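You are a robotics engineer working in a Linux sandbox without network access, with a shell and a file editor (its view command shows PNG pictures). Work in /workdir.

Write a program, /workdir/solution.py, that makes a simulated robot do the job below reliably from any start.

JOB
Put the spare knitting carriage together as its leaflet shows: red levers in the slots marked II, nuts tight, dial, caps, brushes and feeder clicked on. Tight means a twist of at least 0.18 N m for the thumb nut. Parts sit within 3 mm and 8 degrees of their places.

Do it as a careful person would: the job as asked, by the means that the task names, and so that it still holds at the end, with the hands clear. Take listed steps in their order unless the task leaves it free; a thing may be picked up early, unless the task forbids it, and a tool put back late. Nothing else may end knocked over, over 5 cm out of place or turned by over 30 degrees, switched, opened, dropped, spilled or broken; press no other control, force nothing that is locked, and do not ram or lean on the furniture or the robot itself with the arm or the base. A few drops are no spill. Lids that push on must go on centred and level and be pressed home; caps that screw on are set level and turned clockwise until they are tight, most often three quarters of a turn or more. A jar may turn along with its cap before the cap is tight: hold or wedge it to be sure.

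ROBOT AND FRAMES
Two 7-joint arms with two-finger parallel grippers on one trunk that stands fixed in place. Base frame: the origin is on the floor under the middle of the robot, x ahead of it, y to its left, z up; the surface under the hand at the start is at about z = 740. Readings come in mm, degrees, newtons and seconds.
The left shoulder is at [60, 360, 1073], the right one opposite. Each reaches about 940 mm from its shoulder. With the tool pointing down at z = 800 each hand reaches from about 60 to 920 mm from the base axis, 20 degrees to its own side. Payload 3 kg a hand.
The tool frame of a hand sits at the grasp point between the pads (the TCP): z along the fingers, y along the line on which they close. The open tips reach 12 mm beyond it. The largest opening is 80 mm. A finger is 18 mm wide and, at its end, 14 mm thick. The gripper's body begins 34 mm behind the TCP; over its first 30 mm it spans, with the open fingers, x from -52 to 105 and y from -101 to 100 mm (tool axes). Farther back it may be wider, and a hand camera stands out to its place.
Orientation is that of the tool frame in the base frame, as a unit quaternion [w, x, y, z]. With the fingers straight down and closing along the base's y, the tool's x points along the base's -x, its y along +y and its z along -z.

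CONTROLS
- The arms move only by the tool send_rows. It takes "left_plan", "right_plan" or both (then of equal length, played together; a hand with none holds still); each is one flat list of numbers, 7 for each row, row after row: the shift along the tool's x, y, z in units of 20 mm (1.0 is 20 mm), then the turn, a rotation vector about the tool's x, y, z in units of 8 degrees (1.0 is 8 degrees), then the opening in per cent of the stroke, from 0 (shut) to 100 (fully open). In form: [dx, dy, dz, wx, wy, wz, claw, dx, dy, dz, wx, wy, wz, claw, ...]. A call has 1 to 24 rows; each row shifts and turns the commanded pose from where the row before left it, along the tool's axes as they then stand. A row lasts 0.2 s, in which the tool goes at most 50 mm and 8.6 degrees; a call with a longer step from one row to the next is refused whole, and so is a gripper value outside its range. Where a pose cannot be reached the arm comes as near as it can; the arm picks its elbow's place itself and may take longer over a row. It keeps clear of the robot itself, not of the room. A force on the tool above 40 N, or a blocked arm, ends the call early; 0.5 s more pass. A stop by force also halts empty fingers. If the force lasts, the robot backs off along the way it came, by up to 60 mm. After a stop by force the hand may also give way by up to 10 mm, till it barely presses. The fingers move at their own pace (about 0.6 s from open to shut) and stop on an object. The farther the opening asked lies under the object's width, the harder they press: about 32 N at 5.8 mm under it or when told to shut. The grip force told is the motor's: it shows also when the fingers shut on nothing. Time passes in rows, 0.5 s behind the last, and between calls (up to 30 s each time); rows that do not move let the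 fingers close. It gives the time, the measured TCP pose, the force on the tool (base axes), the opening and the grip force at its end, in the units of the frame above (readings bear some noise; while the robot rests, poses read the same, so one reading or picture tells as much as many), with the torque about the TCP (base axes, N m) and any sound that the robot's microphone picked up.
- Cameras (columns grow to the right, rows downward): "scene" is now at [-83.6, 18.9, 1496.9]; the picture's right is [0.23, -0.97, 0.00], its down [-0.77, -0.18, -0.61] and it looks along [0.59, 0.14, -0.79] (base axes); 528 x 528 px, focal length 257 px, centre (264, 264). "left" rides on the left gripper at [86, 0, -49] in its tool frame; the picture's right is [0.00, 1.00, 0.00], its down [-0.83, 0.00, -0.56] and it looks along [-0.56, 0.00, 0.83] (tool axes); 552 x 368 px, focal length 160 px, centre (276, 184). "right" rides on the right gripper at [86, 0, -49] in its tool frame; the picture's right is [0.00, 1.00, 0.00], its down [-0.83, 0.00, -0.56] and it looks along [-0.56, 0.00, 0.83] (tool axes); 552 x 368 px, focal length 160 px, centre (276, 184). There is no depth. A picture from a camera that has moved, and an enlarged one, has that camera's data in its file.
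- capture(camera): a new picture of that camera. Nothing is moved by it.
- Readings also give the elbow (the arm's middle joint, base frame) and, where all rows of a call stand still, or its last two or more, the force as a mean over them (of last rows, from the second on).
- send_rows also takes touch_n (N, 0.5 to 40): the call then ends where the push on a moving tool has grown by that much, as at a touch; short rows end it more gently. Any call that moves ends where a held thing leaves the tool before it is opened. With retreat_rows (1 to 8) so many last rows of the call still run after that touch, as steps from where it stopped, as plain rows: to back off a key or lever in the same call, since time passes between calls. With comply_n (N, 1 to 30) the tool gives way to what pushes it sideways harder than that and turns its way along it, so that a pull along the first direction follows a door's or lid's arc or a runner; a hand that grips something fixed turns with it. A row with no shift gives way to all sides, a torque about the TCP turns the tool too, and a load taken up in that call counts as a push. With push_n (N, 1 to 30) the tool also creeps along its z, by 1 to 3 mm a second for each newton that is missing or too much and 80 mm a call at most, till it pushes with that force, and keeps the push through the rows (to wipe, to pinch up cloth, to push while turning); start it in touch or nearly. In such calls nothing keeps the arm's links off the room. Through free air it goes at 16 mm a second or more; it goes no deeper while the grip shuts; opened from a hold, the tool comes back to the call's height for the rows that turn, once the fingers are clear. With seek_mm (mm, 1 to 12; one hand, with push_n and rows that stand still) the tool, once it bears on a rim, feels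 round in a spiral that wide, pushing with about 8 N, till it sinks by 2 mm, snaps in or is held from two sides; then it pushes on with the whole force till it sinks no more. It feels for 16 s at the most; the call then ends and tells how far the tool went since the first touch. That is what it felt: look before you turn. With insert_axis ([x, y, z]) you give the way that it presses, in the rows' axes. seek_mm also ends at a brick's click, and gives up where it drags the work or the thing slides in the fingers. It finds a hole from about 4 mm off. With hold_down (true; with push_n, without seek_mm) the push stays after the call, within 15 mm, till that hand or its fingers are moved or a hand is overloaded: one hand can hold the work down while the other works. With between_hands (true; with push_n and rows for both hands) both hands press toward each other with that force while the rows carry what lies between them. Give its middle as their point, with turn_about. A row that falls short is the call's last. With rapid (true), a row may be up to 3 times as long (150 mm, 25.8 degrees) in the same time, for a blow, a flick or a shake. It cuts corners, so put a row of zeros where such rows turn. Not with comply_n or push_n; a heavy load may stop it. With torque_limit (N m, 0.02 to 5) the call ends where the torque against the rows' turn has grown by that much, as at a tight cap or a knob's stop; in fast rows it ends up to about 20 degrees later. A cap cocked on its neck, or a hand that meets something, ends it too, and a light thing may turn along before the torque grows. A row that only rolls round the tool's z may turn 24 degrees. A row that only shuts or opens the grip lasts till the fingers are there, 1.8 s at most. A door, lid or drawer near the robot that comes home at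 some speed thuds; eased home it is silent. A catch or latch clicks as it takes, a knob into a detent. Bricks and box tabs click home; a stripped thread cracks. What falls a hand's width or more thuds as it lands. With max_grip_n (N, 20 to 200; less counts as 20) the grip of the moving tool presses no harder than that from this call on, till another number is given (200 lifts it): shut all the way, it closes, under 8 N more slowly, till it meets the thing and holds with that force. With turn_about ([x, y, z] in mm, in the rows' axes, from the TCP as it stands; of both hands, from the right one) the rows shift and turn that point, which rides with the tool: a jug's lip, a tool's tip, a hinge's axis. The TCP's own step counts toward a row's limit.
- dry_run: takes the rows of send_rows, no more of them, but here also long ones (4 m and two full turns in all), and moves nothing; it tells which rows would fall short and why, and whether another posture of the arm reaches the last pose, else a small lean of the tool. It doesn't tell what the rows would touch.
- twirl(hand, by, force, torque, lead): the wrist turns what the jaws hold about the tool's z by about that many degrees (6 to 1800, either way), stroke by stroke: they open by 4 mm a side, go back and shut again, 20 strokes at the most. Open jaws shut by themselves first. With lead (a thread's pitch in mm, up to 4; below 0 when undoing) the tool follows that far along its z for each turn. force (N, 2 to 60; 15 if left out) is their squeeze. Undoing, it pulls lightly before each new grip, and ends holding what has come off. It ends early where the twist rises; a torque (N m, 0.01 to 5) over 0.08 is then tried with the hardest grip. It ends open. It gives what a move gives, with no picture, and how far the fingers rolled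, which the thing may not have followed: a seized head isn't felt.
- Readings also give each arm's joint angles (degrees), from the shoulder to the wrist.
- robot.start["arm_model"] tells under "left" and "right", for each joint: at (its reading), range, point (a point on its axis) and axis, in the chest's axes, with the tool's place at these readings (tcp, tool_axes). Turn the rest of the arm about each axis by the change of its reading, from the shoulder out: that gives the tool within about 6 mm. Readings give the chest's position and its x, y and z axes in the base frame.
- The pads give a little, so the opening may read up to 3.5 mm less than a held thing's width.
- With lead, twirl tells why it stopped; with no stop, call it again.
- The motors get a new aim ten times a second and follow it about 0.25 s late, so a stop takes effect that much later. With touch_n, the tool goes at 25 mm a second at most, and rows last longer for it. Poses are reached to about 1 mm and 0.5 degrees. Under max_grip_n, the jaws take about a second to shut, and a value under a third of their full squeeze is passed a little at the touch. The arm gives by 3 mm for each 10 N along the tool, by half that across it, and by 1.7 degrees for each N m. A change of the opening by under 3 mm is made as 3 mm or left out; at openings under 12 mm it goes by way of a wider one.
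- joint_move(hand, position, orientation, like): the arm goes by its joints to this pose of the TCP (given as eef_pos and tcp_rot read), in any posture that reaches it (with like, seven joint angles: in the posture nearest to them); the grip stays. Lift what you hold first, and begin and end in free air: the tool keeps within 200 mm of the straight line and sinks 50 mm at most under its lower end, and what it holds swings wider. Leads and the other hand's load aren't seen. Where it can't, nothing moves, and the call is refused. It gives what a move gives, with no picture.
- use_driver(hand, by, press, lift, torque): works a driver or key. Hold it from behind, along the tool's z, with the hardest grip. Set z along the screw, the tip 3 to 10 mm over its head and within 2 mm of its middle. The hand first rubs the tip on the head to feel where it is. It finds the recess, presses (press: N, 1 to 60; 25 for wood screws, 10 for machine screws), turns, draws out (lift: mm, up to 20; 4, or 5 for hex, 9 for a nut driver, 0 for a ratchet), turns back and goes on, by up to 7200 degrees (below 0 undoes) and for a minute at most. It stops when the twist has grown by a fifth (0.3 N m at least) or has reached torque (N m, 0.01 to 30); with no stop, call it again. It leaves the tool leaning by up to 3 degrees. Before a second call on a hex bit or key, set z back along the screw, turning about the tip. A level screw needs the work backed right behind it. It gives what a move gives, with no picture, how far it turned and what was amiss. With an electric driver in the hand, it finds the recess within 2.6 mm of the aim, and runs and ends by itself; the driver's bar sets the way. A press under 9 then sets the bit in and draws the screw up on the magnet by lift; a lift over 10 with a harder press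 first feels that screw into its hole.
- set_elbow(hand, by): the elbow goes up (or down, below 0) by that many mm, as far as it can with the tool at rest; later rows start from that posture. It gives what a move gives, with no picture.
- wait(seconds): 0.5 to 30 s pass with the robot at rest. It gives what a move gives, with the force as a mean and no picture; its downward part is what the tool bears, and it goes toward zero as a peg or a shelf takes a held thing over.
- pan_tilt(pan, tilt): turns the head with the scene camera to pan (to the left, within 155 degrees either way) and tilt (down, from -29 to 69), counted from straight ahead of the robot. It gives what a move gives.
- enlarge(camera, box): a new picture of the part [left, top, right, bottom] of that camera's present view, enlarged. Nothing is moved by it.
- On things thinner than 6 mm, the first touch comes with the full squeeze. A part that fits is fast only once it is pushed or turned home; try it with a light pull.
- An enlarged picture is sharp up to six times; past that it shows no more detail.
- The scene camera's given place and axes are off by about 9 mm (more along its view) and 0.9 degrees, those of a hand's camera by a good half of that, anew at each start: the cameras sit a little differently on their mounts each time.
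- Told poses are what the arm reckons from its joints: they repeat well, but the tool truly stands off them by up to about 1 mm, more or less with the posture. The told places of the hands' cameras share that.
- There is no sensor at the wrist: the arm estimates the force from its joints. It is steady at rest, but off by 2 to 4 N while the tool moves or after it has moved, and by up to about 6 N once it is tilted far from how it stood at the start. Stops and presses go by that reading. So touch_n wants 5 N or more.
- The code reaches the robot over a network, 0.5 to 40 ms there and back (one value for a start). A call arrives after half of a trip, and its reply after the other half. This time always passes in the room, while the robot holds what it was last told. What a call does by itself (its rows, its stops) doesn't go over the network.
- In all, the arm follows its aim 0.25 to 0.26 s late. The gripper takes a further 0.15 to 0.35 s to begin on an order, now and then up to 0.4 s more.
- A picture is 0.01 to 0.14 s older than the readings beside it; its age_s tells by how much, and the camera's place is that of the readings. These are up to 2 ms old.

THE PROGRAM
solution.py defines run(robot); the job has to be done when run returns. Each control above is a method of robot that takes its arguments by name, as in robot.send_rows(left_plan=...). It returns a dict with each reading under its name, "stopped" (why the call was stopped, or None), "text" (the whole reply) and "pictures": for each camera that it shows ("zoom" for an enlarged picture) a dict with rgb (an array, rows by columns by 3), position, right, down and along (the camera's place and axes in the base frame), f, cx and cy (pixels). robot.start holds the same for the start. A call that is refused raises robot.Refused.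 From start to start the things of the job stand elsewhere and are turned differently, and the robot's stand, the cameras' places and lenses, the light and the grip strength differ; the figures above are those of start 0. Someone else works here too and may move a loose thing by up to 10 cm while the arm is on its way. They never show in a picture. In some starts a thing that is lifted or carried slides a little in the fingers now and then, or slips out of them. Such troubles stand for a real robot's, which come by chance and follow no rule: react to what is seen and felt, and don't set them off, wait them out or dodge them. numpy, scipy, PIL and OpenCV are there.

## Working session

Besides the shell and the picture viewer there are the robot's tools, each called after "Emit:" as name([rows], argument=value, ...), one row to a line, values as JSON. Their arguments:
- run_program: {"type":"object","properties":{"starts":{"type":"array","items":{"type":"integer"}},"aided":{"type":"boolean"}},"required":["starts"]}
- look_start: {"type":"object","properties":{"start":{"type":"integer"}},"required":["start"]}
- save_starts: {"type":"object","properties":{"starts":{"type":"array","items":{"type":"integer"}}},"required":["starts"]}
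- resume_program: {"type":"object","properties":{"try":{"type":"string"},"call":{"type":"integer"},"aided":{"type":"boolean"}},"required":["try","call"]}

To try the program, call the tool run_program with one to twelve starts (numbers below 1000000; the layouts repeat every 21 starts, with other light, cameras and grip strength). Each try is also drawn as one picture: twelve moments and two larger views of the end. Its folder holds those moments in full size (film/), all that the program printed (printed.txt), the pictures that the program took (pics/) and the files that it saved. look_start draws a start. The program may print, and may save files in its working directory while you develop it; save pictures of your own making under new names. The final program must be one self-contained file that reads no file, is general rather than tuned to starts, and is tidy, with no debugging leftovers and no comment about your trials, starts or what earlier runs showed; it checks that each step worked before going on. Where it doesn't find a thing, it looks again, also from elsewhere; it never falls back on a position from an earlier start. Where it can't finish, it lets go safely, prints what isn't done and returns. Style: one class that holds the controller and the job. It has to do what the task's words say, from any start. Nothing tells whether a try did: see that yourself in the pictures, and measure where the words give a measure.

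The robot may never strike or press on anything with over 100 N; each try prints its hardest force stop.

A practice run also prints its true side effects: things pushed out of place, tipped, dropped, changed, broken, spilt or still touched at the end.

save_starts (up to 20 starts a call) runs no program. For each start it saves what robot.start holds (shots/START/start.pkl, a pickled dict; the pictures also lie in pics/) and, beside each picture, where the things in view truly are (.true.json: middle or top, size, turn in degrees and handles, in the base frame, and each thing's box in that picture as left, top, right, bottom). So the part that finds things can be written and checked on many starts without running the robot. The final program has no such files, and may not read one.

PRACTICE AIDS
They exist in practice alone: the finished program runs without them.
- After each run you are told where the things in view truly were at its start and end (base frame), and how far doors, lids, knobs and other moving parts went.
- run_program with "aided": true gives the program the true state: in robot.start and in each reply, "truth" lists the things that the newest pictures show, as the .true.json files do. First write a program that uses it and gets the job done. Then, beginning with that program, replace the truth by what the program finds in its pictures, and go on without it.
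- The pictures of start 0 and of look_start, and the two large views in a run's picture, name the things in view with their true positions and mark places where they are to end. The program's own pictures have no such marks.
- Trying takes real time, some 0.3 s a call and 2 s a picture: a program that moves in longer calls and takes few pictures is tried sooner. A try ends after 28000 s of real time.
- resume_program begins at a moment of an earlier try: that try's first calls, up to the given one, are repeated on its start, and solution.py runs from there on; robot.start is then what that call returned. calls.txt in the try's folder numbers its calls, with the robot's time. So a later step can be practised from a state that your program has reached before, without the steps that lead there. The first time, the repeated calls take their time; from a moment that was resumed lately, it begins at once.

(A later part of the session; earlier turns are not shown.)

```bash
cd /workdir && cat src/c_things.py
```

```text
# ---------------------------------------------------------------- the kit (each part: origin on its underside)

def trapezoid(x0, half0, x1, half1, y=0.0):
    return np.array([[x0, y - half0], [x1, y - half1], [x1, y + half1], [x0, y + half0]], float)


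def turned_part(radius, z0, z1, chamfer, x=0.0, y=0.0, **style):
    return lathe([(radius, z0), (radius, z1 - chamfer), (radius - chamfer, z1)], x, y, creases=False, **style)


def base_shape():
    """The carriage's base plate: origin at the foot of the centre post, x to the rear, y to the left."""
    def pocket(inner, wall):
        return rim(inner, wall, 0, 3.9, 1.1, 1.3, creases=False, polarity=1)

    shapes = [mark(rect(-36, 84, -125.7, 125.7), 0), mark(rect(-94, -36, -60, 60), -1), turned_part(4, 0, 41, 1),
              pocket(trapezoid(40.4, 10.3, 67.7, 29.2), 2.95)]
    for side in (1, -1):
        ends = sorted((65.4 * side, 110.6 * side))
        shapes += [pocket(trapezoid(-20.55, 19.9, 8.65, 9.45, 36 * side), 2.95), pocket(rect(-15.1, -2.9, *ends), 2),
                   pocket(rect(-0.1, 12.1, *ends), 2), pocket(rect(52.4, 67.6, *ends), 2.9),
                   turned_part(4, 0, 41, 1, 36, 68 * side), turned_part(3, 0, 14.5, 1, -71, 43 * side)]
    return join(*shapes)


def lever_shape(width):
    half = width / 2
    return join(block(rect(-half, half, -22, 22), 0, 5.6, 0.6), block(rect(-half, half, 9, 21), 5.6, 32, 1.2))


def cover_shape():
    return join(prism(rect(-36, 84, -90, 90), 20.5, 23.3), prism(rect(-36, -33, -90, 90), 0, 20.5),
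                prism(rect(81, 84, -90, 90), 0, 20.5), block(rect(30, 44, -24, 24), 23.3, 38, 2),
                rim(rect(59.4, 78.6, -9.6, 9.6), 2.5, 23.3, 27), mark(trapezoid(-34, 3.9, -27.3, 0.1), 23.3),
                *[mark(circle(4.7, x, y), 23.3) for x, y in ((0, 0), (36, 68), (36, -68))])


def handle_shape():
    shapes = [moved(lathe([(8.8, -31), (8.8, 31)], sides=24, creases=False), pose((0, 0, 43.6), (-90, 0, 0)))]
    for side in (1, -1):
        shapes += [prism(rect(-12, 12, *sorted((34 * side, 80 * side))), 0, 7.3), mark(circle(4.8, 0, 68 * side), 7.3),
                   lathe([(5.2, 7.3), (5.2, 32)], 0, 42 * side, creases=False)]
    return join(*shapes)


def sinker_shape():
    half = np.array([[6, 60], [-15.3, 101.2], [-32, 98.8], [-40.8, 88]])
    plain = dict(creases=False)
    plate = join(prism(np.concatenate([half, half[::-1] * [1, -1]]), 0, 2, **plain),
                 prism(rect(6, 15, -60, 60), 0, 2, **plain))
    return join(without_edges(plate, lambda a, b: (a[0] == 6) & (b[0] == 6)),
                prism(rect(13, 15, -60, 60), 2, 14, **plain), *[mark(circle(3.7, 0, y), 2) for y in (43, -43)],
                *[turned_part(2.9, 2, 12.5, 0.8, x, y) for x, y in ((-24, 81), (-26, 0), (-24, -81))])


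def grip(x, y, yaw, width, face, tips=None, skew=0):
    """A way to hold a part: where, the hand's yaw, the width between the pads and the heights that they may touch.

    Tips is the fingertips' height for fitting the part; without it the grip only serves for fetching, for which
    the hand may also be askew by so many degrees. Without either, it only serves for a part that has fallen over.
    """
    return [dict(at=(x, y), yaw=yaw + turn, width=width, face=face, tips=tips, skew=skew) for turn in (0, 180)]


def round_grip(width, face, tips):
    return grip(0, 0, 0, width, face, tips)[:1] + grip(0, 0, ROUND / 2, width, face)[:1]


def points_on(shape, gap=5.0):
    """Points along all of a shape's edges."""
    points = np.concatenate([np.linspace(a, b, int(np.linalg.norm(b - a) / gap) + 2) for a, b in zip(shape['a'], shape['b'])])
    return points[np.unique(np.round(points / 2), axis=0, return_index=True)[1]]


def kind(shape, colour, grips, spin=360):
    """A kind of part. It looks the same when turned by spin degrees, and may sink by sag in the fingers."""
    size = np.ptp(shape['a'], axis=0).max()
    return dict(shape=shape, colour=colour, grips=grips, spin=spin, size=size, sag=12 + size / 15,
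                middle=(shape['a'].min(0) + shape['a'].max(0)) / 2, cloud=points_on(shape))


ROUND = 15
KINDS = {
    'stitch cam': kind(block(trapezoid(-14, 19, 14, 9), 0, 15, 0.65), 'orange',
                       grip(0, 0, 90, 28, (2, 15), 6, 24) + grip(-11, 0, 0, 37.5, (2, 15), None, 8)),
    'raising cam': kind(block(trapezoid(-13, 28, 13, 10), 0, 15, 0.5), 'yellow',
                        grip(0, 0, 90, 26, (2, 15), 6, 24) + grip(-11, 0, 0, 55, (2, 15), None, 8)),
    'hold lever': kind(lever_shape(11), 'red',
                       grip(0, 15, 0, 12, (12, 31), 17, 40) + grip(0, 15, 90, 11, (12, 31), 17, 40)),
    'slip lever': kind(lever_shape(14), 'teal',
                       grip(0, 15, 0, 12, (12, 31), 17, 40) + grip(0, 15, 90, 14, (12, 31), 17, 40)),
    'cover': kind(cover_shape(), 'pale', grip(37, 0, 0, 48, (25.5, 38), 25.5) + grip(37, 0, 90, 14, (28.5, 38), 28.5)),
    'tripper': kind(join(block(rect(-9, 9, -9, 9), 0, 18, 0.6),
                         prism(trapezoid(9, 4.8, 25, 1.5), 9.1, 14.9, creases=False)), 'blue',
                    grip(0, 0, 0, 18, (2, 18), 6, 32) + grip(8, 0, 90, 34, (3, 13), None, 8)),
    'ring': kind(join(turned_part(26, 0, 8, 0.9), mark(circle(4.5), 8)), 'teal', round_grip(52, (1.5, 8), 1.8), ROUND),
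    'dial': kind(turned_part(22, 0, 17, 1.3), 'pale', round_grip(44, (2, 17), 5), ROUND),
    'handle': kind(handle_shape(), 'pale', grip(0, 0, 90, 17.6, (31, 52), 34.6, 24)[:1]
                   + grip(0, 21, 90, 17.6, (31, 52), None, 24) + grip(0, 66, 90, 24, (1.5, 7), None, 16)
                   + grip(0, 42, 0, 10.4, (10, 30), None, None), 180),
    'cap': kind(turned_part(9, 0, 16, 1.35, polarity=1), 'black', round_grip(18, (2, 16), 4), ROUND),
    'sinker plate': kind(sinker_shape(), 'pale', grip(-26, 0, 0, 5.8, (3.2, 12), 3.2) + grip(-26, 0, 45, 5.8, (3.2, 12))
                         + grip(-26, 0, -45, 5.8, (3.2, 12))),
    'nut': kind(join(lathe([(8.05, 0), (8.05, 6.85)], creases=False), turned_part(13, 6.85, 20, 1),
                     mark(circle(3.3), 20)), 'pale', round_grip(26, (4, 20), 11), ROUND),
    'feeder': kind(join(turned_part(10, 0, 18, 1.15), lathe([(4.46, 18), (8.1, 27)]), mark(circle(2.8), 27)),
                   'green', round_grip(20, (2, 18), 5), ROUND),
    'brush': kind(join(lathe([(16, 1.3), (16, 4)], creases=False), turned_part(8, 4, 19, 1.25)), 'pale',
                  round_grip(16, (6, 19), 6), ROUND),
}
BASE = base_shape()
BASE_HEIGHT = 22.0
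LEAFLET = moved(prism(rect(0, 296, -214, 214), -1, 0, creases=False), pose(turn=(0, -62, 0)))
LEAFLET_FOOT = without_edges(moved(prism(rect(0, 140, -214, 214), -1, 0, creases=False), pose(turn=(0, -62, 0))),
                             lambda a, b: (a[2] > 50) & (b[2] > 50))
# What the hands keep clear of: the base on its board, the wall behind it, and the leaflet with its box.
WALL = 353
BOARD = prism(rect(-106, 96, -138, 138), -BASE_HEIGHT, -1)
BASE_BULK = join(BASE, BOARD, prism(rect(-22, 70, -114, 114), 0, 4), prism(rect(-48, 97, -139, 139), -BASE_HEIGHT, 0),
                 prism(rect(0, 28, -168, 168), -BASE_HEIGHT, -12), prism(rect(WALL, 600, -1100, 1100), 0, 900))
LEAFLET_BULK = join(*[prism(rect(x, 230, -216, 216), 0, (x + 3) * np.tan(np.radians(62))) for x in range(-2, 140, 3)])
# Left of the base stand the sinker plate's wooden rest and, beyond this many mm, another kit.
REST_ZONE, REST_HEIGHT = ring(rect(-240, -90, 70, 420), 0), 12
OTHER_KIT = 520


@functools.cache
def resting(name):
    """The poses in which a part can lie on a level surface with its middle over the origin, upright first."""
    part = KINDS[name]
    faces = ConvexHull(part['shape']['a'] - part['middle']).equations
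    feet = -faces[:, 3:] * faces[:, :3]
    stable = faces[((feet @ faces[:, :3].T + faces[:, 3]).max(1) < 0.03) & (-faces[:, 3] < 2 * part['middle'][2])]
    downs, poses = [], []
    for *down, depth in [(0, 0, -1, -part['middle'][2]), *sorted(stable.tolist(), key=lambda face: -face[3])]:
        if all(np.dot(down, other) < 0.9 for other in downs):
            downs += [apply(flat(0, 0, 0, yaw), down) for yaw in range(0, 360, part['spin'])]
            turn = unit(np.cross(down, (0, 0, -1)) + (1e-6, 0, 0)) * np.degrees(np.arccos(np.clip(-down[2], -1, 1)))
            poses.append(pose((0, 0, -depth), turn) @ pose(-part['middle']))
    return poses


@functools.cache
def attitudes(name, fallen=False, leaning=False):
    """Poses to try for a part over the origin: upright at any yaw, also fallen over, also leaning on something."""
    part, poses = KINDS[name], []
    gap, lean = (15, 28) if part['size'] < 100 else (6, 12)
    leans = [(0, 0)] + list(circle(lean, sides=6)) * leaning
    for T, (x, y) in itertools.product(resting(name)[:None if fallen else 1], leans):
        T = turned_about(apply(T, part['middle']), (x, y, 0)) @ T
        span = part['spin'] if abs(T[2, 2]) > 0.999 else 360
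        if part['spin'] != ROUND or all(abs(tilt_of(T) - tilt_of(other)) > 10 for other in poses):
            poses += [flat(0, 0, 0, yaw) @ T for yaw in range(0, span, gap)]
    return poses


def middle_of(thing):
    return apply(thing['pose'], KINDS[thing['kind']]['middle'])


def cloud_of(thing):
    return apply(thing['pose'], KINDS[thing['kind']]['cloud'])


def solids_of(things):
    return [solid for thing in things for solid in moved(KINDS[thing['kind']]['shape'], thing['pose'])['solids']]


def footprint(thing):
    return cv2.convexHull(cloud_of(thing)[:, :2].astype(np.float32))


def misplacement(name, T, goal):
    """How far a part at T is from its goal, as a share of the 3 mm and 8 degrees that are allowed."""
    spin = KINDS[name]['spin']
    turn = min(angle_between(T @ flat(0, 0, 0, yaw), goal) for yaw in range(0, 360, 2 if spin == ROUND else spin))
    return max(distance(T, goal) / 3, turn / 8)


def overlap(one, other):
    """Whether two things, as they were seen, would take up the same place."""
    return cv2.intersectConvexConvex(footprint(one), footprint(other))[0] > 60


def leaflet_steps(slot):
    """The leaflet's steps, given the x of the slots marked II.

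    Each has a part and its place on the base or on an earlier part, the height above that place at which the part
    first meets its guides, and the pin that it goes over, if one shows. A nut's place is the top of its thread.
    """
    def step(name, on, x, y, z, yaw, entry, how='lay', pin=None):
        return dict(kind=name, on=on, place=flat(x, y, z, yaw), entry=entry, how=how, pin=pin)

    def pin_top(radius, top, chamfer):
        return without_edges(turned_part(radius, top - 8, top, chamfer), lambda a, b: a[2] + b[2] < 2 * top - 15)

    post, stud, pin = pin_top(4, 9, 1), pin_top(3, 6.5, 1), pin_top(2.9, 10.5, 0.8)
    return [step('stitch cam', 'base', -6, 36, 0, 0, 4), step('stitch cam', 'base', -6, -36, 0, 0, 4),
            step('raising cam', 'base', 54, 0, 0, 180, 4),
            step('hold lever', 'base', slot, 88, 0, 0, 4), step('hold lever', 'base', slot, -88, 0, 180, 4),
            step('slip lever', 'base', 60, 88, 0, 0, 4), step('slip lever', 'base', 60, -88, 0, 180, 4),
            step('cover', 'base', 0, 0, 0, 0, 21),
            step('tripper', 'cover', 69, 0, 24, 0, 4), step('ring', 'base', 0, 0, 24, 0, 18),
            step('dial', 'base', 0, 0, 32, 0, 10, 'click'),
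            step('handle', 'base', 36, 0, 24, 0, 18),
            *[step('cap', 'base', 36, y, 32, 0, 10, 'click', post) for y in (68, -68)],
            step('sinker plate', 'base', -71, 0, 0, 0, 15),
            *[step('nut', 'base', -71, y, 8, 0, 7, 'screw', stud) for y in (-43, 43)],
            step('feeder', 'sinker plate', -26, 0, 2, 0, 11, 'click', pin),
            *[step('brush', 'sinker plate', -24, y, 2, 0, 11, 'click', pin) for y in (81, -81)]]


SLOTS = (-9, 6)     # x of the two slots for a hold lever
THREAD = 6.0        # how far a nut runs down its stud, a mm to the turn
NUT_TIPS = 15.5     # how high over the base the fingertips stay on a nut, to clear the sinker plate's flange
NUT_CLEAR, NUT_LIGHT = 33.0, 21.0       # openings at which the fingers pass round a nut, and hold it lightly
TIGHT = 0.22        # N m; 0.18 are asked for, and the reading is noisy


# ---------------------------------------------------------------- the robot's hands

HANDS = ('left', 'right')
DOWN = np.diag([-1.0, 1.0, -1.0, 1.0])
WRIST_MIDDLE = {'left': -45, 'right': 45}
WRIST = np.array([(x, y, z) for x, z in circle(56, -88, -207, 12) for y in range(-100, 101, 20)])


def hand_pose(position, yaw, pitch=0.0):
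    """Fingers down; at yaw 0 they close along y and the camera is on the near side. Pitch raises the camera."""
    return pose(position, (0, 0, yaw)) @ pose(turn=(0, pitch, 0)) @ DOWN


def hand_pieces(opening):
    """The gripper in its tool frame, as stacks of (outline, z); the camera's own housing comes last."""
    pieces = []
    for side in (1, -1):
        def section(half_x, inner, outer, z):
            return rect(-half_x, half_x, *sorted((side * (opening / 2 + inner), side * (opening / 2 + outer)))), z
        pieces += [[section(9, 0, 15, -6.5), section(9, 0, 15, 12)],
                   [section(10.5, 7, 26, -22), section(9, 9, 16, -6.5)],
                   [section(11, 7, 26, -35), section(10.5, 7, 26, -22)]]
    return pieces + [[(rect(-24, 24, -101, 101), -55), (rect(-15, 15, -101, 101), -34.5)],
                     [(rect(-31, 31, -101, 101), -115), (rect(-24, 24, -101, 101), -55)],
                     [(rect(-54, -24, -17, 17), -88), (rect(-54, -24, -17, 17), -48)],
                     [(rect(-36, 36, -101, 101), -158), (rect(-33, 33, -101, 101), -115)],
                     [(circle(56, sides=12), -280), (circle(54, sides=12), -102)],
                     [(rect(24, 112, -17, 17), -115), (rect(72, 112, -17, 17), -48)]]


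@functools.cache
def hand_shape(opening):
    """What of the gripper can hide things from its camera."""
    return join(*[loft([ring(*level) for level in piece]) for piece in hand_pieces(opening)[:7]])


@functools.cache
def hand_cloud(opening):
    """Points all over the gripper, closest on the fingers."""
    points = []
    for (top, z0), (bottom, z1) in hand_pieces(opening):
        gap = 3.0 if z1 > -30 else 7.0 if z1 > -100 else 20.0
        low = ring(bottom, z1)
        outlines = [ring(top, z0) * t + low * (1 - t) for t in np.linspace(0, 1, int((z1 - z0) / gap) + 2)]
        outlines += [low.mean(0) * t + low * (1 - t) for t in np.linspace(0, 1, int(np.ptp(bottom, 0).min() / gap) + 2)]
        for outline in outlines:
            for a, b in zip(outline, np.roll(outline, -1, 0)):
                points.append(np.linspace(a, b, int(np.linalg.norm(b - a) / gap) + 1, endpoint=False))
    return np.concatenate(points)


def shoulder(hand):
    return np.array([60.0, 360.0 if hand == 'left' else -360.0, 1073.0])


def arm_posture(hand, T):
    """With the arm in one plane and its tool at T: the mm it could still stretch, and its wrist's bend and roll."""
    x, y, z = T[:3, :3].T @ (T[:3, 3] - shoulder(hand))
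    out, down = np.hypot(x, y) - 88, z - 207
    span = np.hypot(out, down)
    forearm = np.arctan2(down, out) + np.arccos(min((span ** 2 + 392.8 ** 2 - 326.6 ** 2) / (2 * 392.8 * span), 1))
    return 719.4 - span, 77.9 - np.degrees(forearm), wrap(np.degrees(np.arctan2(-y, -x)) - WRIST_MIDDLE[hand])


def spare_reach(hand, T):
    return arm_posture(hand, T)[0]


def wrist_cloud(hand, T):
    """Points (tool frame) on the arm's wrist, which stands off the tool's axis toward the shoulder."""
    x, y = unit((T[:3, :3].T @ (T[:3, 3] - shoulder(hand)))[:2])
    return WRIST @ np.array([[x, y, 0], [-y, x, 0], [0, 0, 1]])


def wrist_roll(hand, T):
    """The hand's roll, counted from the middle of the wrist's range, and its lean as a level rotation vector."""
    x, y, z, w = Rotation.from_matrix((T @ DOWN)[:3, :3]).as_quat()
    yaw = np.degrees(2 * np.arctan2(z, w))
    roll = arm_posture(hand, T)[2]
    return roll + wrap(yaw - middle_yaw(hand, T[:3, 3]) - roll), turn_of(T @ DOWN @ flat(0, 0, 0, -yaw))


def middle_yaw(hand, position):
    way = position - shoulder(hand)
    return np.degrees(np.arctan2(way[1], way[0])) + WRIST_MIDDLE[hand]


def rolls(angle, opening):
    """Rows that bring the fingers to an opening and then roll the tool by an angle."""
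    count, rest = int(np.ceil(abs(angle) / 23.5)), [[0, 0, 0, 0, 0, 0, opening / 0.8]]
    return rest + [[0, 0, 0, 0, 0, angle / count / 8, opening / 0.8] for _ in range(count)] + rest


def slid(held, change):
    """A held part's pose in the tool's frame, shifted and turned about the middle of the pads."""
    return pose(change[:3]) @ turned_about((0, 0, 5), change[3:]) @ held


RELEASE = 8.0       # by how much the fingers open to let a fitted part go
# The hand's pitch as it takes a fallen part and as it sets it down.
TURNINGS = [pair[::order] for pair in ((-28, 48), (-22, 44), (-12, 48), (-28, 30)) for order in (1, -1)]


def hold_at(name, way, pitch, roll, skew, fetching):
    """A grip with the hand at these angles, or None if the pads would miss the part.

    Hold is the tool's pose in the part's frame, and drift is how the closing fingers move the part.
    """
    T = flat(0, 0, 0, way['yaw'] + skew) @ pose(turn=(roll, 0, 0)) @ hand_pose((0, 0, 0), 0, pitch)
    opening = way['width'] + 14 + 0.25 * abs(skew) + 0.4 * abs(roll)
    tips = apply(T, ring(rect(-9, 9, -way['width'] / 2, way['width'] / 2), 12))[:, 2]
    outer = apply(T, ring(rect(-9, 9, -opening / 2 - 15, opening / 2 + 15), 12))[:, 2]
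    z = max((way['face'][0] if fetching else way['tips']) - tips.min(), 1.5 - outer.min())
    if opening > 80 or roll and z + max(tips[:2].min(), tips[2:].min()) > way['face'][1] - 6:
        return None
    pad, spin = apply(T, (0, 0, 3 if abs(pitch) < 20 else 6)), KINDS[name]['spin']
    cost = ((0.3 if fetching else 0.9) * abs(pitch) + (0.4 if name == 'handle' else 1.2) * abs(roll) + 0.4 * abs(skew)
            + (6 + 0.2 * way['at'][1]) * (way['tips'] is None and spin != ROUND))
    return dict(hold=pose((*(way['at'] - pad[:2]), z)) @ T, drift=turned_about((*way['at'], 0), (0, 0, skew)),
                angles=(pitch, roll, skew),  #DEV
                width=way['width'], opening=opening, cost=cost, rest=np.eye(4), spin=spin)


def tight_holds(plain, high):
    """Variants of a hold for tight places: narrow, higher up, or beside the part so that a finger draws it in."""
    hold, opening, cost = plain['hold'], plain['opening'], plain['cost']
    for up in (0, high):
        for ahead in (0, 5, -5) if tilt_of(hold @ DOWN) < 20 else (0,):
            yield dict(plain, hold=lifted(hold, up) @ pose((ahead, 0, 0)), opening=opening - 7,
                       angles=plain['angles'] + (up, ahead),  #DEV
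                       cost=cost + 10 + abs(ahead))
    for aside, up in itertools.product((12, -12, 24, -24), (0, high / 2)):
        if opening + 2 * abs(aside) - 4 <= 80:
            yield dict(plain, hold=lifted(hold, up) @ pose((0, aside, 0)), opening=opening + 2 * abs(aside) - 4,
                       angles=plain['angles'] + (up, 0, aside),  #DEV
                       drift=pose(aside * hold[:3, 1]) @ plain['drift'], cost=cost + 10 + 0.6 * abs(aside) + up)


@functools.cache
def holds(name, fetching):
    """The ways to have the hand on an upright part, cheapest first.

    A part that is only fetched may be held low, with the hand leaning far and not square to its faces.
    """
    out, most_roll = [], 35 if name == 'handle' else 21
    for way in KINDS[name]['grips']:
        angles = []
        if fetching and way['skew'] is not None:
            angles = itertools.product((0, 15, -15, 28, -28, 37, 44, 50), range(-most_roll, most_roll + 1, 7),
                                       range(-way['skew'], way['skew'] + 1, 8))
        elif way['tips'] is not None:
            angles = [(pitch, 0, 0) for pitch in ((0,) if name == 'nut' else (0, 8, -8, 16, -16))]
        for pitch, roll, skew in angles:
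            plain = hold_at(name, way, pitch, roll, skew, fetching)
            if plain:
                out.append(plain)
                if fetching and not roll and KINDS[name]['size'] < 100:
                    out += tight_holds(plain, max(0, way['face'][1] - way['face'][0] - 5 - abs(pitch) / 10))
    return sorted(out, key=lambda way: way['cost'])


def passes(name, T, way):
    """Whether the open hand can come down into this hold on a part at T without meeting the part itself."""
    cloud = apply(way['hold'], hand_cloud(round(way['opening'])))
    return not hidden(cloud, 1e4 * T[2, :3], KINDS[name]['shape']['solids'], 0).any()


def turning_holds(name, T):
    """Ways to hold a part that has fallen over at T, so as to set it down nearer upright: at rest over the origin."""
    part, out = KINDS[name], []
    for way, spin, (take, put) in itertools.product(part['grips'], range(0, 360, part['spin']), TURNINGS):
        frame = flat(0, 0, 0, spin) @ flat(*way['at'], 0, way['yaw'])
        up = (T @ frame)[2, :3]
        lean = np.degrees(np.arctan2(-up[0], up[2]))
        if abs(up[1]) > (0.135 if part['spin'] == ROUND else 0.3) or (abs(lean) < 150 and lean * (put - take) > 0):
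            continue
        left = 0 if abs(put - take) > abs(lean) else wrap(lean + put - take)
        if part['spin'] == ROUND and way is not part['grips'][0] or abs(lean) > 150 and abs(up[1]) > 0.1:
            continue
        rest = pose(turn=(0, left, 0)) @ inv(frame)
        rest[2, 3] -= apply(rest, part['cloud'])[:, 2].min()
        lying = lifted(T, -apply(T, part['cloud'])[:, 2].min())
        hand, opening = hand_pose((0, 0, 0), 0, take - lean), way['width'] + 14
        places = lattice(np.arange(-15, 15.1), [0], np.arange(way['face'][0] - 10, way['face'][1] + 15))
        tips = apply(hand, ring(rect(-9, 9, -opening / 2 - 15, opening / 2 + 15), 12)) + places[:, None]
        clear = np.minimum(*(apply(P @ frame, tips)[..., 2].min(1) for P in (lying, rest))) > 1.3
        x, _, z = np.moveaxis((lattice([0], [0], np.arange(*way['face'])) - places[:, None]) @ hand[:3, :3], -1, 0)
        depth = np.clip(np.minimum(9 - abs(x), 9 - abs(z - 3)), 0, 4).sum(1) * clear
        if depth.max() > 8:
            out.append(dict(hold=frame @ pose(places[depth.argmax()]) @ hand, width=way['width'], opening=opening,
                            rest=rest, drift=np.eye(4), spin=360,
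                            cost=20 + 0.5 * abs(left - 90 * np.sign(left) * (abs(lean) > 150)) + 60 / depth.max()))
            out[-1]['angles'] = take, put, left, depth.max()  #DEV
    return out
```

```bash
cd /workdir && cat src/d_job.py
```

```text
# ---------------------------------------------------------------- the controller and the job

MAP_CORNER, MAP_SIZE = np.array([0.0, -900.0]), (1300, 1900)
PARKED = {'left': (590, 560, 1100), 'right': (590, -520, 1100)}
# Pairs of places from which the left and the right hand look over the table.
OVERVIEWS = [((390, 400, 1170), (390, -230, 1170)), ((540, 520, 1130), (540, -400, 1130)),
             ((430, 250, 1130), (480, -110, 1130))]


class Trouble(Exception):
    """A step did not go as it should."""


class Unreachable(Trouble):
    """The arm has no way to a pose, and has not set out."""


class Dropped(Exception):
    """The fingers have lost what they held."""


def cost_of(plan):
    return plan['cost'] if plan else np.inf


def without(things, thing):
    return [other for other in things if other is not thing]


class Job:
    def __init__(self, robot):
        self.robot = robot
        self.now = robot.start
        self.claw = {hand: 80.0 for hand in HANDS}
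        self.aim = {hand: self.tcp(hand) for hand in HANDS}
        self.lens = {hand: make_view(robot.start['pictures'][hand], hand) for hand in HANDS}
        self.told_mount = {hand: inv(self.tcp(hand)) @ self.lens[hand]['told'] for hand in HANDS}
        self.mount = {hand: np.eye(4) for hand in HANDS}      # how each camera truly sits, against its told pose
        self.pictures_taken = {hand: 1 for hand in HANDS}
        self.wood = {hand: None for hand in HANDS}
        self.table = 740.0
        self.base = self.leaflet = None
        self.steps = leaflet_steps(SLOTS[0])
        self.loose, self.fitted = [], []
        self.carrying = None        # the plan whose thing is in the fingers
        self.shunned = []           # hands and poses that have led to trouble
        self.heard = ''

    # ------------------------------------------------------------ moving

    def tcp(self, hand):
        w, x, y, z = self.now[hand + '_tcp_rot']
        return pose(self.now[hand + '_eef_pos'], Rotation.from_quat([x, y, z, w]).as_rotvec(degrees=True))

    def width(self, hand):
        return self.now[hand + '_gripper_width']

    def rows(self, hand, path, pace, turn=8.0):
        """Rows that take the tool through the poses, at most pace mm and turn degrees in each."""
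        rows, at = [], self.aim[hand]
        for goal in path:
            start, count = at, int(max(distance(at, goal) / pace, angle_between(at, goal) / turn)) + 1
            for k in range(1, count + 1):
                after = between(start, goal, k / count)
                change, at = inv(at) @ after, after
                rows.append([*change[:3, 3] / 20, *turn_of(change) / 8, self.claw[hand] / 0.8])
        return rows

    def still(self, hand, count):
        return [[0, 0, 0, 0, 0, 0, self.claw[hand] / 0.8]] * count

    def send(self, hand, rows, **options):
        """Plays the rows and tells why they were stopped, if they were."""
        for k in range(0, len(rows), 24):
            self.now = self.robot.send_rows(**{hand + '_plan': np.ravel(rows[k:k + 24]).tolist()}, **options)
            self.heard += self.now.get('heard') or ''
            for row in np.array(rows[k:k + 24]):
                self.aim[hand] = self.aim[hand] @ pose(20 * row[:3], 8 * row[3:6])
            stopped = self.now['stopped']
            if not stopped and not options and distance(self.aim[hand], self.tcp(hand)) > 8:
                stopped = 'the arm fell short'
            if stopped or 'push_n' in options:
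                self.aim[hand] = self.tcp(hand)
            if self.carrying and self.carrying['hand'] == hand:
                if 'left the tool' in (stopped or '') or self.width(hand) < 2:
                    raise Dropped(f"the {self.carrying['thing']['kind']} slipped out of the fingers")
            if stopped:
                return stopped
        return None

    def move(self, hand, path, pace=40.0, **options):
        return self.send(hand, self.rows(hand, path, pace) + self.still(hand, 1), **options)

    def rise(self, hand, by):
        """Takes the hand straight up, slowly at first."""
        self.move(hand, [lifted(self.aim[hand], 8)], 4)
        self.move(hand, [lifted(self.aim[hand], by - 8)], 20)

    def set_claw(self, hand, opening):
        self.claw[hand] = float(np.clip(opening, 0, 80))
        self.send(hand, self.still(hand, 3))

    def heights(self, things):
        """Height maps of the table with these things on it: with a small and with a generous margin round them."""
        solids = solids_of(things) + moved(BASE_BULK, self.base)['solids'] + moved(LEAFLET_BULK, self.leaflet)['solids']
        grid = np.full(MAP_SIZE, self.table, np.float32)
        for corners in sorted((solid['corners'] for solid in solids), key=lambda c: c[:, 2].max()):
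            outline = cv2.convexHull(np.round((corners[:, :2] - MAP_CORNER)[:, ::-1]).astype(np.int32))
            cv2.fillConvexPoly(grid, outline, float(corners[:, 2].max()))
        return [cv2.dilate(grid, cv2.getStructuringElement(cv2.MORPH_ELLIPSE, (size, size))) for size in (3, 15)]

    def surroundings(self, thing=None):
        return self.heights(without(self.loose + self.fitted, thing))

    @staticmethod
    def height_at(grid, points):
        return grid[tuple(np.clip(np.round(points[:, :2] - MAP_CORNER).astype(int), 0, np.subtract(MAP_SIZE, 1)).T)]

    def headroom(self, grid, T, cloud):
        """How far the points, given in the frame T, could sink before one meets something."""
        points = apply(T, cloud)
        return float((points[:, 2] - self.height_at(grid, points)).min())

    def fits(self, hand, T, opening, grids, room=1.0):
        """What speaks against having the hand at T, as a cost; infinite if it cannot be there."""
        (reach, bend, roll), cloud = arm_posture(hand, T), hand_cloud(round(opening))
        if T[2, 2] > -0.5 or not 1.5 < reach < 497 or bend < -20:
            return np.inf
        if any(self.headroom(grids[0], T, points) < room for points in (cloud[::20], cloud)):
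            return np.inf
        roll, upright_roll = abs(roll), abs(wrist_roll(hand, T)[0])
        roll = max(min(roll, upright_roll), roll - min(0.3 * reach, 20))
        if roll > 156 or self.headroom(grids[1], T, wrist_cloud(hand, T)) < 5:
            return np.inf
        cramped = self.headroom(grids[1], T, cloud) < room
        tried = sum(max(0, 30 - angle_between(T, other)) for who, other in self.shunned
                    if who == hand and distance(T, other) < 40)
        strained = 0.3 * max(0, 25 - reach) + 0.1 * max(0, roll - 130, -bend) + max(0, upright_roll - 156)
        return 8 * cramped + tried + strained + 0.02 * roll

    @contextlib.contextmanager
    def trying(self, hand, T):
        """If what follows runs into trouble, poses like this one cost more from then on."""
        try:
            yield
        except Trouble:
            self.shunned.append((hand, T))
            raise

    def route(self, hand, goal, grids, cloud, bend):
        """Poses from here to the goal, bent toward the robot, each as high as the things below require."""
        start = self.aim[hand]
        (roll0, lean0), (roll1, lean1) = wrist_roll(hand, start), wrist_roll(hand, goal)
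        count = int(max(distance(start, goal) + 2 * bend, 3 * abs(roll1 - roll0),
                        3 * np.linalg.norm(lean1 - lean0)) / 10) + 2
        path, needed = [], []
        for share in np.linspace(0, 1, count):
            position = start[:3, 3] + share * (goal[:3, 3] - start[:3, 3]) - (bend * np.sin(np.pi * share), 0, 0)
            yaw = middle_yaw(hand, position) + roll0 + share * (roll1 - roll0)
            T = pose(position, lean0 + share * (lean1 - lean0)) @ flat(0, 0, 0, yaw) @ DOWN
            for _ in range(2):
                short = min(15, spare_reach(hand, start), spare_reach(hand, goal)) - spare_reach(hand, T)
                T[:2, 3] -= max(short, 0) * unit((position - shoulder(hand))[:2])
            points = np.concatenate([cloud, wrist_cloud(hand, T)])
            room = self.headroom(grids[1], T, points)
            if room < -150:
                room = self.headroom(grids[0], T, points)
            path.append(T)
            needed.append(T[2, 3] + max(0, 10 - room))
        apart = np.abs(np.subtract.outer(np.arange(count), np.arange(count)))
        needed = (np.array(needed) - 8.0 * np.maximum(apart - 1, 0)).max(1)
        needed = np.minimum(np.maximum.accumulate(needed), np.maximum.accumulate(needed[::-1])[::-1])
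        return [lifted(T, z - T[2, 3]) for T, z in zip(path, needed)] + [goal]

    def in_reach(self, hand, path):
        rows = self.rows(hand, path[:-1:len(path) // 22 + 1] + path[-1:], 4000, 360)
        reply = self.robot.dry_run(**{hand + '_plan': np.ravel(rows).tolist()})
        if 'fall short' in reply['text']:  #DEV
            note('dry', reply['text'][:200])  #DEV
        return 'fall short' not in reply['text']

    def travel(self, hand, goal):
        """Goes to a pose in free air, over whatever is in the way."""
        load = self.carrying['thing'] if self.carrying and self.carrying['hand'] == hand else None
        cloud = hand_cloud(round(max(self.width(hand), self.claw[hand])))
        grids = self.surroundings(load)
        if load:
            part = KINDS[load['kind']]
            shadow = apply(self.tcp(hand) @ load['held'], part['cloud'])
            shadow[:, 2] = shadow[:, 2].min() - part['sag']
            cloud = np.concatenate([cloud, apply(load['held'], part['cloud']), apply(inv(self.tcp(hand)), shadow)])
        (x0, y0), _, (x1, y1), _ = apply(self.base, REST_ZONE)[:, :2].astype(int) - MAP_CORNER.astype(int)
        grids[1][x0:x1, y0:y1] = np.maximum(grids[1][x0:x1, y0:y1], self.table + REST_HEIGHT)
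        routes = [self.route(hand, goal, grids, cloud, bend) for bend in (0, 60, 130, 220)]
        tops = [max(T[2, 3] for T in path) for path in routes]
        order = sorted(range(len(routes)), key=lambda k: tops[k] + 0.6 * len(routes[k]))
        path = next((routes[k] for k in order if tops[k] < self.table + 480 and self.in_reach(hand, routes[k])), None)
        if not path:
            raise Unreachable(f'the {hand} hand has no way to {goal[:3, 3].round()}')
        inject(self, hand, path, load)  #DEV
        stopped = self.move(hand, path[:-2:2 if load else 4] + path[-2:], 25 if load else 48)
        if not stopped and distance(self.tcp(hand), goal) > 3:
            note('off by', self.tcp(hand)[:3, 3] - goal[:3, 3], self.now[hand + '_joint angles'])  #DEV
            self.aim[hand] = self.tcp(hand)
            stopped = self.move(hand, [goal], 10)
        if stopped or distance(self.tcp(hand), goal) > 6:
            note('joints', self.tcp(hand)[:3, 3], goal[:3, 3], self.now[hand + '_joint angles'])  #DEV
            raise Trouble(f'the {hand} hand did not arrive ({stopped})')
        self.aim[hand] = between(self.aim[hand], self.tcp(hand), 0.3)

    def park(self, hand):
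        if distance(self.tcp(hand), hand_pose(PARKED[hand], 0)) > 30:
            self.travel(hand, hand_pose(PARKED[hand], 0))

    def use(self, hand):
        """Takes the other hand out of this one's way, and untwists this arm if its elbow has wandered."""
        self.park(HANDS[hand == 'left'])
        if abs(self.now[hand + '_joint angles'][2]) > 50:
            self.park(hand)
            note('twisted', self.now[hand + '_joint angles'])  #DEV
            with contextlib.suppress(self.robot.Refused):
                self.now = self.robot.joint_move(hand=hand, position=list(PARKED[hand]), orientation=[0, 0, 1, 0],
                                                 like=[-18, 5, 0, 110, 0, 65, -18])
                self.aim[hand] = self.tcp(hand)

    # ------------------------------------------------------------ looking

    def camera(self, view):
        return view['told'] @ self.mount[view['hand']] @ view['turn']

    def photograph(self, hand, points, margin=0.0, screens=()):
        """A picture by this hand's camera, enlarged to the points (base frame) and a margin round them.

        The gripper hides part of the view, and so may the things that are given as screens.
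        """
        lens, eye = self.lens[hand], self.told_mount[hand] @ self.mount[hand]
        to_camera = inv(self.tcp(hand) @ eye)
        seen = apply(to_camera, points)
        uv, pad = project(lens, seen), margin * lens['f'] / np.maximum(seen[:, 2:], 30)
        full = np.array(lens['rgb'].shape[1::-1])
        low, high = np.clip((uv - pad).min(0), 0, full), np.clip((uv + pad).max(0), 0, full)
        half = full / 2 * np.clip(((high - low) / full).max(), 1 / 6, 1)
        middle = np.clip((low + high) / 2, half, full - half)
        box = np.round([*middle - half, *middle + half]).astype(int).tolist()
        view = make_view(self.robot.enlarge(camera=hand, box=box)['pictures']['zoom'], hand, self.wood[hand])
        view['screens'] = (moved(hand_shape(round(self.width(hand))), inv(eye))['solids']
                           + solids_of([dict(thing, pose=to_camera @ thing['pose']) for thing in screens]))
        if self.pictures_taken[hand] < 12:
            self.pictures_taken[hand] += 1
            self.told_mount[hand] = between(self.told_mount[hand], inv(self.tcp(hand)) @ view['told'],
                                            1 / self.pictures_taken[hand])
        view['tcp'] = view['told'] @ inv(self.told_mount[hand])
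        self.aim[hand] = between(self.aim[hand], view['tcp'], 0.5)
        return view

    def score(self, views, name, T, shifts=np.zeros((1, 3)), step=2):
        """How well the pictures show such a part at T, moved by each of the shifts."""
        part = KINDS[name]
        return sum(score_shifts(view, self.camera(view), part['shape'], T, shifts, step,
                                colour_mask(view, part['colour'])) for view in views) / len(views)

    def best_of(self, views, name, poses, shifts, step):
        """The poses, each at the best of the shifts, as (score, pose) and best first."""
        table = [self.score(views, name, T, shifts, step) for T in poses]
        return sorted(((scores.max(), pose(shifts[scores.argmax()]) @ T) for scores, T in zip(table, poses)),
                      key=lambda option: -option[0])

    def refine(self, views, shape, T, sigma, reaches, count=250):
        """A shape's pose, fitted to the pictures from a guess, and the share of its edges that they confirm."""
        cameras = [inv(self.camera(view)) for view in views]
        change, shares = fit_edges(views, shape, lambda x: [C @ nudged(T, x) for C in cameras], sigma, reaches, count)
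        return nudged(T, change), float(np.mean(shares))

    # ------------------------------------------------------------ the first look round

    def overview(self, hand):
        """The table below and ahead of a hand that is held high, as one picture from above."""
        x, y = self.tcp(hand)[:2, 3]
        views = [self.photograph(hand, ring(rect(*xs, *ys), self.table))
                 for xs in ((x - 130, x + 210), (x + 160, 1000)) for ys in ((y - 360, y + 30), (y - 30, y + 360))]
        if self.wood[hand] is None:
            self.wood[hand] = views[0]['wood'] = wood_of([view['rgb'] for view in views])
        return seen_from_above(views, ((round(x) - 150, 1060), (round(y) - 420, round(y) + 420)), self.table)

    def find_base(self):
        """Places the carriage base roughly, and gives the overviews in which it was found."""
        level = self.table + BASE_HEIGHT
        places = np.concatenate([grid_within(330, 4) + (650, 150, level + z) for z in (-14, 0, 14)])
        for viewpoints in OVERVIEWS:
            for hand, viewpoint in zip(HANDS, viewpoints):
                self.move(hand, [hand_pose(viewpoint, 0, -7)], 48)
            views = [self.overview(hand) for hand in HANDS]
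            found = [(score, T, view) for view in views for score, T in search_shape(
                view, self.camera(view), BASE, None, places, 4, [flat(0, 0, 0, yaw) for yaw in range(-12, 13, 3)])]
            note('base scores', [f[0] for f in found])  #DEV
            score, T, view = max(found, key=lambda f: f[0], default=(0, None, None))
            if score > 0.55:
                T = self.refine([view], BASE, T, (4, 4, 5, 0.05, 0.05, 2), (4, 2.5, 1.5))[0]
                self.base = flat(*T[:2, 3], level, yaw_of(T))
                return views
        raise Trouble('the carriage base was not found')

    def find_leaflet(self, views):
        """Places the leaflet, which stands behind the base."""
        shifts, found = grid_within(100, 3), []
        for yaw in range(-10, 11):
            T = self.base @ flat(170, 0, -BASE_HEIGHT, yaw)
            scores = sum(score_shifts(view, self.camera(view), LEAFLET_FOOT, T, shifts, 8, colour_mask(view, 'pale'))
                         for view in views)
            found.append((scores.max(), pose(shifts[scores.argmax()]) @ T))
        T = max(found, key=lambda f: f[0])[1]
        self.leaflet = self.refine(views, LEAFLET_FOOT, T, (4, 4, 0.1, 0.02, 0.02, 1), (5, 3, 2))[0]

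    def views_of_base(self, hand):
        """Yields pictures of the base from several sides, each with the base's pose in the camera's frame."""
        self.use(hand)
        grids, corners = self.surroundings(), apply(self.base, ring(rect(-94, 84, -126, 126), 0))
        facing, side = middle_yaw(hand, self.base[:3, 3]) - WRIST_MIDDLE[hand], np.sign(WRIST_MIDDLE[hand])
        places = np.concatenate([grid_within(36, 2) + (0, 0, z) for z in range(-28, 29, 7)]) + self.base[:3, 3]
        for yaw, pitch in ((-60, 10), (0, -15), (0, 15), (70, 0), (130, 15), (30, 0), (-30, -10), (100, 25)):
            attitude = hand_pose((0, 0, 0), facing + side * yaw, pitch)
            eye = attitude @ self.told_mount[hand]
            T = pose(self.base[:3, 3] - 210 * unit(eye[:3, 2] + (0, 0, -0.7)) - eye[:3, 3]) @ attitude
            T[:2, 3] -= max(0, 25 - spare_reach(hand, T)) * 1.1 * unit((T[:3, 3] - shoulder(hand))[:2])
            if self.fits(hand, T, 80, grids, 15) == np.inf or T[2, 3] < self.table + 110:
                continue
            with contextlib.suppress(Unreachable):
                self.travel(hand, T)
                view = self.photograph(hand, corners, 10)
                for _, T in search_shape(view, self.camera(view), BASE, None, places, 2,
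                                         [flat(0, 0, 0, yaw_of(self.base) + turn) for turn in (-1.5, 0, 1.5)]):
                    T, share = self.refine([view], BASE, T, (4, 4, 6, 1, 1, 1.5), (3, 3, 2, 1.2, 0.8), 500)
                    note('base view', hand, share, (T - self.base)[:3, 3])  #DEV
                    if share > 0.6:
                        yield view, inv(self.camera(view)) @ T

    def calibrate(self, hand):
        """Learns how a hand's camera sits on its mount, from views of the base; the left hand also places the base."""
        sightings = list(itertools.islice(self.views_of_base(hand), 5))
        if len(sightings) < 2:
            raise Trouble(f'the {hand} camera did not get a good view of the base')
        views, poses = zip(*sightings)
        level = flat(*self.base[:2, 3], self.table + BASE_HEIGHT, yaw_of(self.base))

        def poses_of(x):
            return [inv(view['told'] @ pose(x[:3], x[3:6])) @ nudged(level, x[6:]) for view in views]

        placed = (15, 15, 0.5, 0.05, 0.05, 2) if hand == 'left' else (0.8, 0.8, 0.5, 0.05, 0.05, 0.2)
        x, _ = fit_edges(views, BASE, poses_of, (6, 6, 9, 1, 1, 1, *placed), (1, 1, 0.8, 0.6), 500, poses)
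        self.mount[hand] = pose(x[:3], x[3:6])
        if hand == 'left':
            self.base = nudged(level, x[6:])
            self.table = self.base[2, 3] - BASE_HEIGHT
        return views

    def slot_marked_two(self, views):
        """Which slot is marked II: the one with more red at its outer end."""
        def red(slot):
            x, y = np.meshgrid(slot + np.arange(-6, 6.1, 0.4), np.r_[-122:-114, 115:123])
            points, total = apply(self.base, np.stack([x, y, 0 * x], -1)), 0
            for view in views:
                log = np.log(pixels_at(view['rgb'], project(view, apply(inv(self.camera(view)), points))) + 8)
                tint = log[..., 0] - log[..., 1]
                total += (tint - tint.min(1, keepdims=True)).mean()
            note('red', slot, total / len(views))  #DEV
            return total

        return max(SLOTS, key=red)

    def on_the_table(self, view, places):
        """Those of the places that are this kit's, and that neither the leaflet nor the base hides from the camera."""
        bulk = moved(LEAFLET, self.leaflet)['solids'] + moved(BOARD, self.base)['solids']
        return places[~hidden(places + (0, 0, 15), self.camera(view)[:3, 3], bulk, 1)
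                      & (places[:, 0] < self.base[0, 3] + WALL) & (places[:, 1] < self.base[1, 3] + OTHER_KIT)]

    def candidates(self, view, name, most, fallen=False):
        """Where an overview seems to show such a part, as (score, thing) and best first."""
        part, found = KINDS[name], []
        step = 3 if part['size'] < 100 else 5
        places = self.on_the_table(view, grid_within(560, step) + (620, view['told'][1, 3], self.table))
        for _, T in search_shape(view, self.camera(view), part['shape'], part['colour'], places, step,
                                 attitudes(name, fallen), most):
            lean = 3.0 if name == 'sinker plate' else 0.1
            T = self.refine([view], part['shape'], T, (4, 4, 0.5 + lean, lean, lean, 8), (step + 1, 2, 1.2), 120)[0]
            found.append((self.score([view], name, T)[0], dict(kind=name, pose=T)))
        return sorted(found, key=lambda f: -f[0])

    def take_stock(self, views):
        """Lists the loose parts that the overviews show."""
        wanted = collections.Counter(step['kind'] for step in self.steps)
        found = [f for view in views for name in wanted for f in self.candidates(view, name, wanted[name] + 1)]
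        for score, thing in sorted(found, key=lambda f: -f[0]):
            if wanted[thing['kind']] and score > 0.35 and not any(overlap(thing, other) for other in self.loose):
                wanted[thing['kind']] -= 1
                self.loose.append(thing)
        for name in wanted.elements():
            with contextlib.suppress(Trouble):
                self.find(name)

    def survey(self):
        views = self.find_base()
        self.find_leaflet(views)
        self.steps = leaflet_steps(self.slot_marked_two(self.calibrate('left')))
        self.calibrate('right')
        self.find_leaflet(views)
        self.take_stock(views)

    # ------------------------------------------------------------ looking for a part that is astray

    def look_over(self, point, turn):
        """Takes the nearer hand to where its camera has a point on the table in view, and gives that hand."""
        hand = min(HANDS, key=lambda hand: np.linalg.norm(point - shoulder(hand)))
        facing = middle_yaw(hand, point) - WRIST_MIDDLE[hand] + turn
        T, grids = hand_pose((*point[:2], self.table + 180), facing) @ pose((5, 0, 0)), self.surroundings()
        for _ in range(40):
            if spare_reach(hand, T) > 15 and self.fits(hand, T, 80, grids, 15) < 8:
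                break
            T[:2, 3] += (10 if spare_reach(hand, T) > 400 else -10) * unit((T[:3, 3] - shoulder(hand))[:2])
        self.use(hand)
        self.claw[hand] = 80
        self.travel(hand, T)
        return hand

    def leads(self, hand, thing):
        """A few places round the one known last where a wide picture may show the thing."""
        name, part, centre = thing['kind'], KINDS[thing['kind']], middle_of(thing)
        view = self.photograph(hand, ring(circle(135 + part['size'] / 2, *centre[:2], 12), self.table))
        ground = cv2.morphologyEx(self.heights([t for t in without(self.fitted, thing) if t['kind'] == 'cover'])[0],
                                  cv2.MORPH_OPEN, np.ones((21, 21)))
        places = grid_within(135, 4) + centre
        places[:, 2] = self.height_at(ground, places)
        places = self.on_the_table(view, places[places[:, 2] < self.table + 65])
        found = [dict(kind=name, pose=T, views=[]) for _, T in search_shape(
            view, self.camera(view), part['shape'], part['colour'], places, 4, attitudes(name, True), 8)]
        known = [other for other in without(self.loose + self.fitted, thing) if KINDS[other['kind']]['size'] < 100]
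        return [lead for lead in found if all(np.linalg.norm((middle_of(lead) - middle_of(other))[:2]) > 9
                                              for other in known if other['kind'] == name or other.get('step'))][:4]

    def work_out(self, lead, thorough):
        """Finds how the part lies at a lead's place, from the close pictures of it, and notes how well that fits."""
        name, views, part = lead['kind'], lead['views'], KINDS[lead['kind']]
        line = np.arange(-2, 3)
        poses = [pose(middle_of(lead) - apply(T, part['middle'])) @ T for T in attitudes(name, True, thorough)]
        starts, lead['score'] = [], 0
        for _, T in self.best_of(views, name, poses, lattice(*[4 * line] * 2, 5 * line * (len(views) > 1)), 5):
            if len(starts) < 1 + 3 * thorough and all(angle_between(T, other) > 30 for other in starts):
                starts.append(T)
        for T in starts + [lead['pose']]:
            for angle, step in ((16, 3), (16, 3), (8, 2), (8, 2), (4, 1)):
                turns = angle * min(1, 70 / part['size']) * np.concatenate([np.zeros((1, 3)), np.eye(3), -np.eye(3)])
                poses = [turned_about(apply(T, part['middle']), turn) @ T for turn in turns]
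                T = self.best_of(views, name, poses, lattice(*[step * line] * 3), step)[0][1]
            T, share = self.refine(views, part['shape'], T, (3, 3, 3, 8, 8, 8), (2.5, 1.5, 1, 0.7))
            score = (share + self.score(views, name, T)[0]) / 2 + 0.06 * (tilt_of(T) < 45)
            if thorough:  #DEV
                note('  start', score, 'share', share, 'tilt', tilt_of(T), apply(T, part['middle']))  #DEV
            if score > lead['score']:
                lead['score'], lead['pose'] = score, T

    def locate(self, thing, turns):
        """Looks from several sides for a thing near where it was, however it lies. True if it was found."""
        leads = None
        for turn in turns:
            with contextlib.suppress(Unreachable):
                hand = self.look_over(middle_of(leads[0] if leads else thing), turn)
                leads = leads or self.leads(hand, thing)
                for lead in leads:
                    lead['views'].append(self.photograph(hand, cloud_of(lead), 18))
                    self.work_out(lead, False)
                leads.sort(key=lambda lead: -lead['score'])
                note('leads', thing['kind'], [(lead['score'], tilt_of(lead['pose']), *middle_of(lead)) for lead in leads])  #DEV
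                leads = [lead for lead in leads[:2] if lead['score'] > leads[0]['score'] - 0.15]
        for lead in leads or ():
            if lead['score'] < 0.8 or tilt_of(lead['pose']) > 6:
                self.work_out(lead, True)
        best = max(leads or (), key=lambda lead: lead['score'], default=None)
        if not best or best['score'] < 0.52 or len(best['views']) < 2:
            return False
        T = thing['pose'] = best['pose']
        gap = cloud_of(thing)[:, 2].min() - self.table
        if gap < 2:
            thing['pose'] = flat(*T[:2, 3], self.table, yaw_of(T)) if tilt_of(T) < 4 else lifted(T, -gap)
        self.refine(best['views'], KINDS[thing['kind']]['shape'], thing['pose'], [0.01] * 6, (0.7,))  #DEV
        note('LOCATED', thing['kind'], best['score'], 'tilt', tilt_of(T), 'yaw', yaw_of(T), middle_of(thing))  #DEV
        self.loose = [other for other in self.loose
                      if other is thing or np.linalg.norm(middle_of(other) - middle_of(thing)) > 6]
        return True

    def search(self, thing):
        """Finds a loose thing that is not where it was, or else strikes it from the list."""
        if self.locate(thing, (0, 80, -80)) or self.locate(thing, (-110, -35, 45)):
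            x, y, _ = apply(inv(self.base), middle_of(thing))
            thing.update({'astray': False, 'in the way': abs(x) < 110 and abs(y) < 145})
        else:
            note('LOST', thing['kind'], middle_of(thing))  #DEV
            self.loose = without(self.loose, thing)

    def find(self, name):
        """Looks over the whole table, from one place after another, for a part that is not on the list."""
        for hand, viewpoint in (pair for viewpoints in OVERVIEWS[::-1] for pair in zip(HANDS, viewpoints)):
            self.use(hand)
            self.travel(hand, hand_pose(viewpoint, 0, -7))
            new = [thing for score, thing in self.candidates(self.overview(hand), name, 6, True) if score > 0.4
                   and not any(overlap(thing, other) for other in self.loose + self.fitted)]
            for thing in new[:2]:
                if self.locate(thing, (0, 80, -80)):
                    self.loose.append(thing)
                    return
        raise Trouble(f'a {name} was not found')
```

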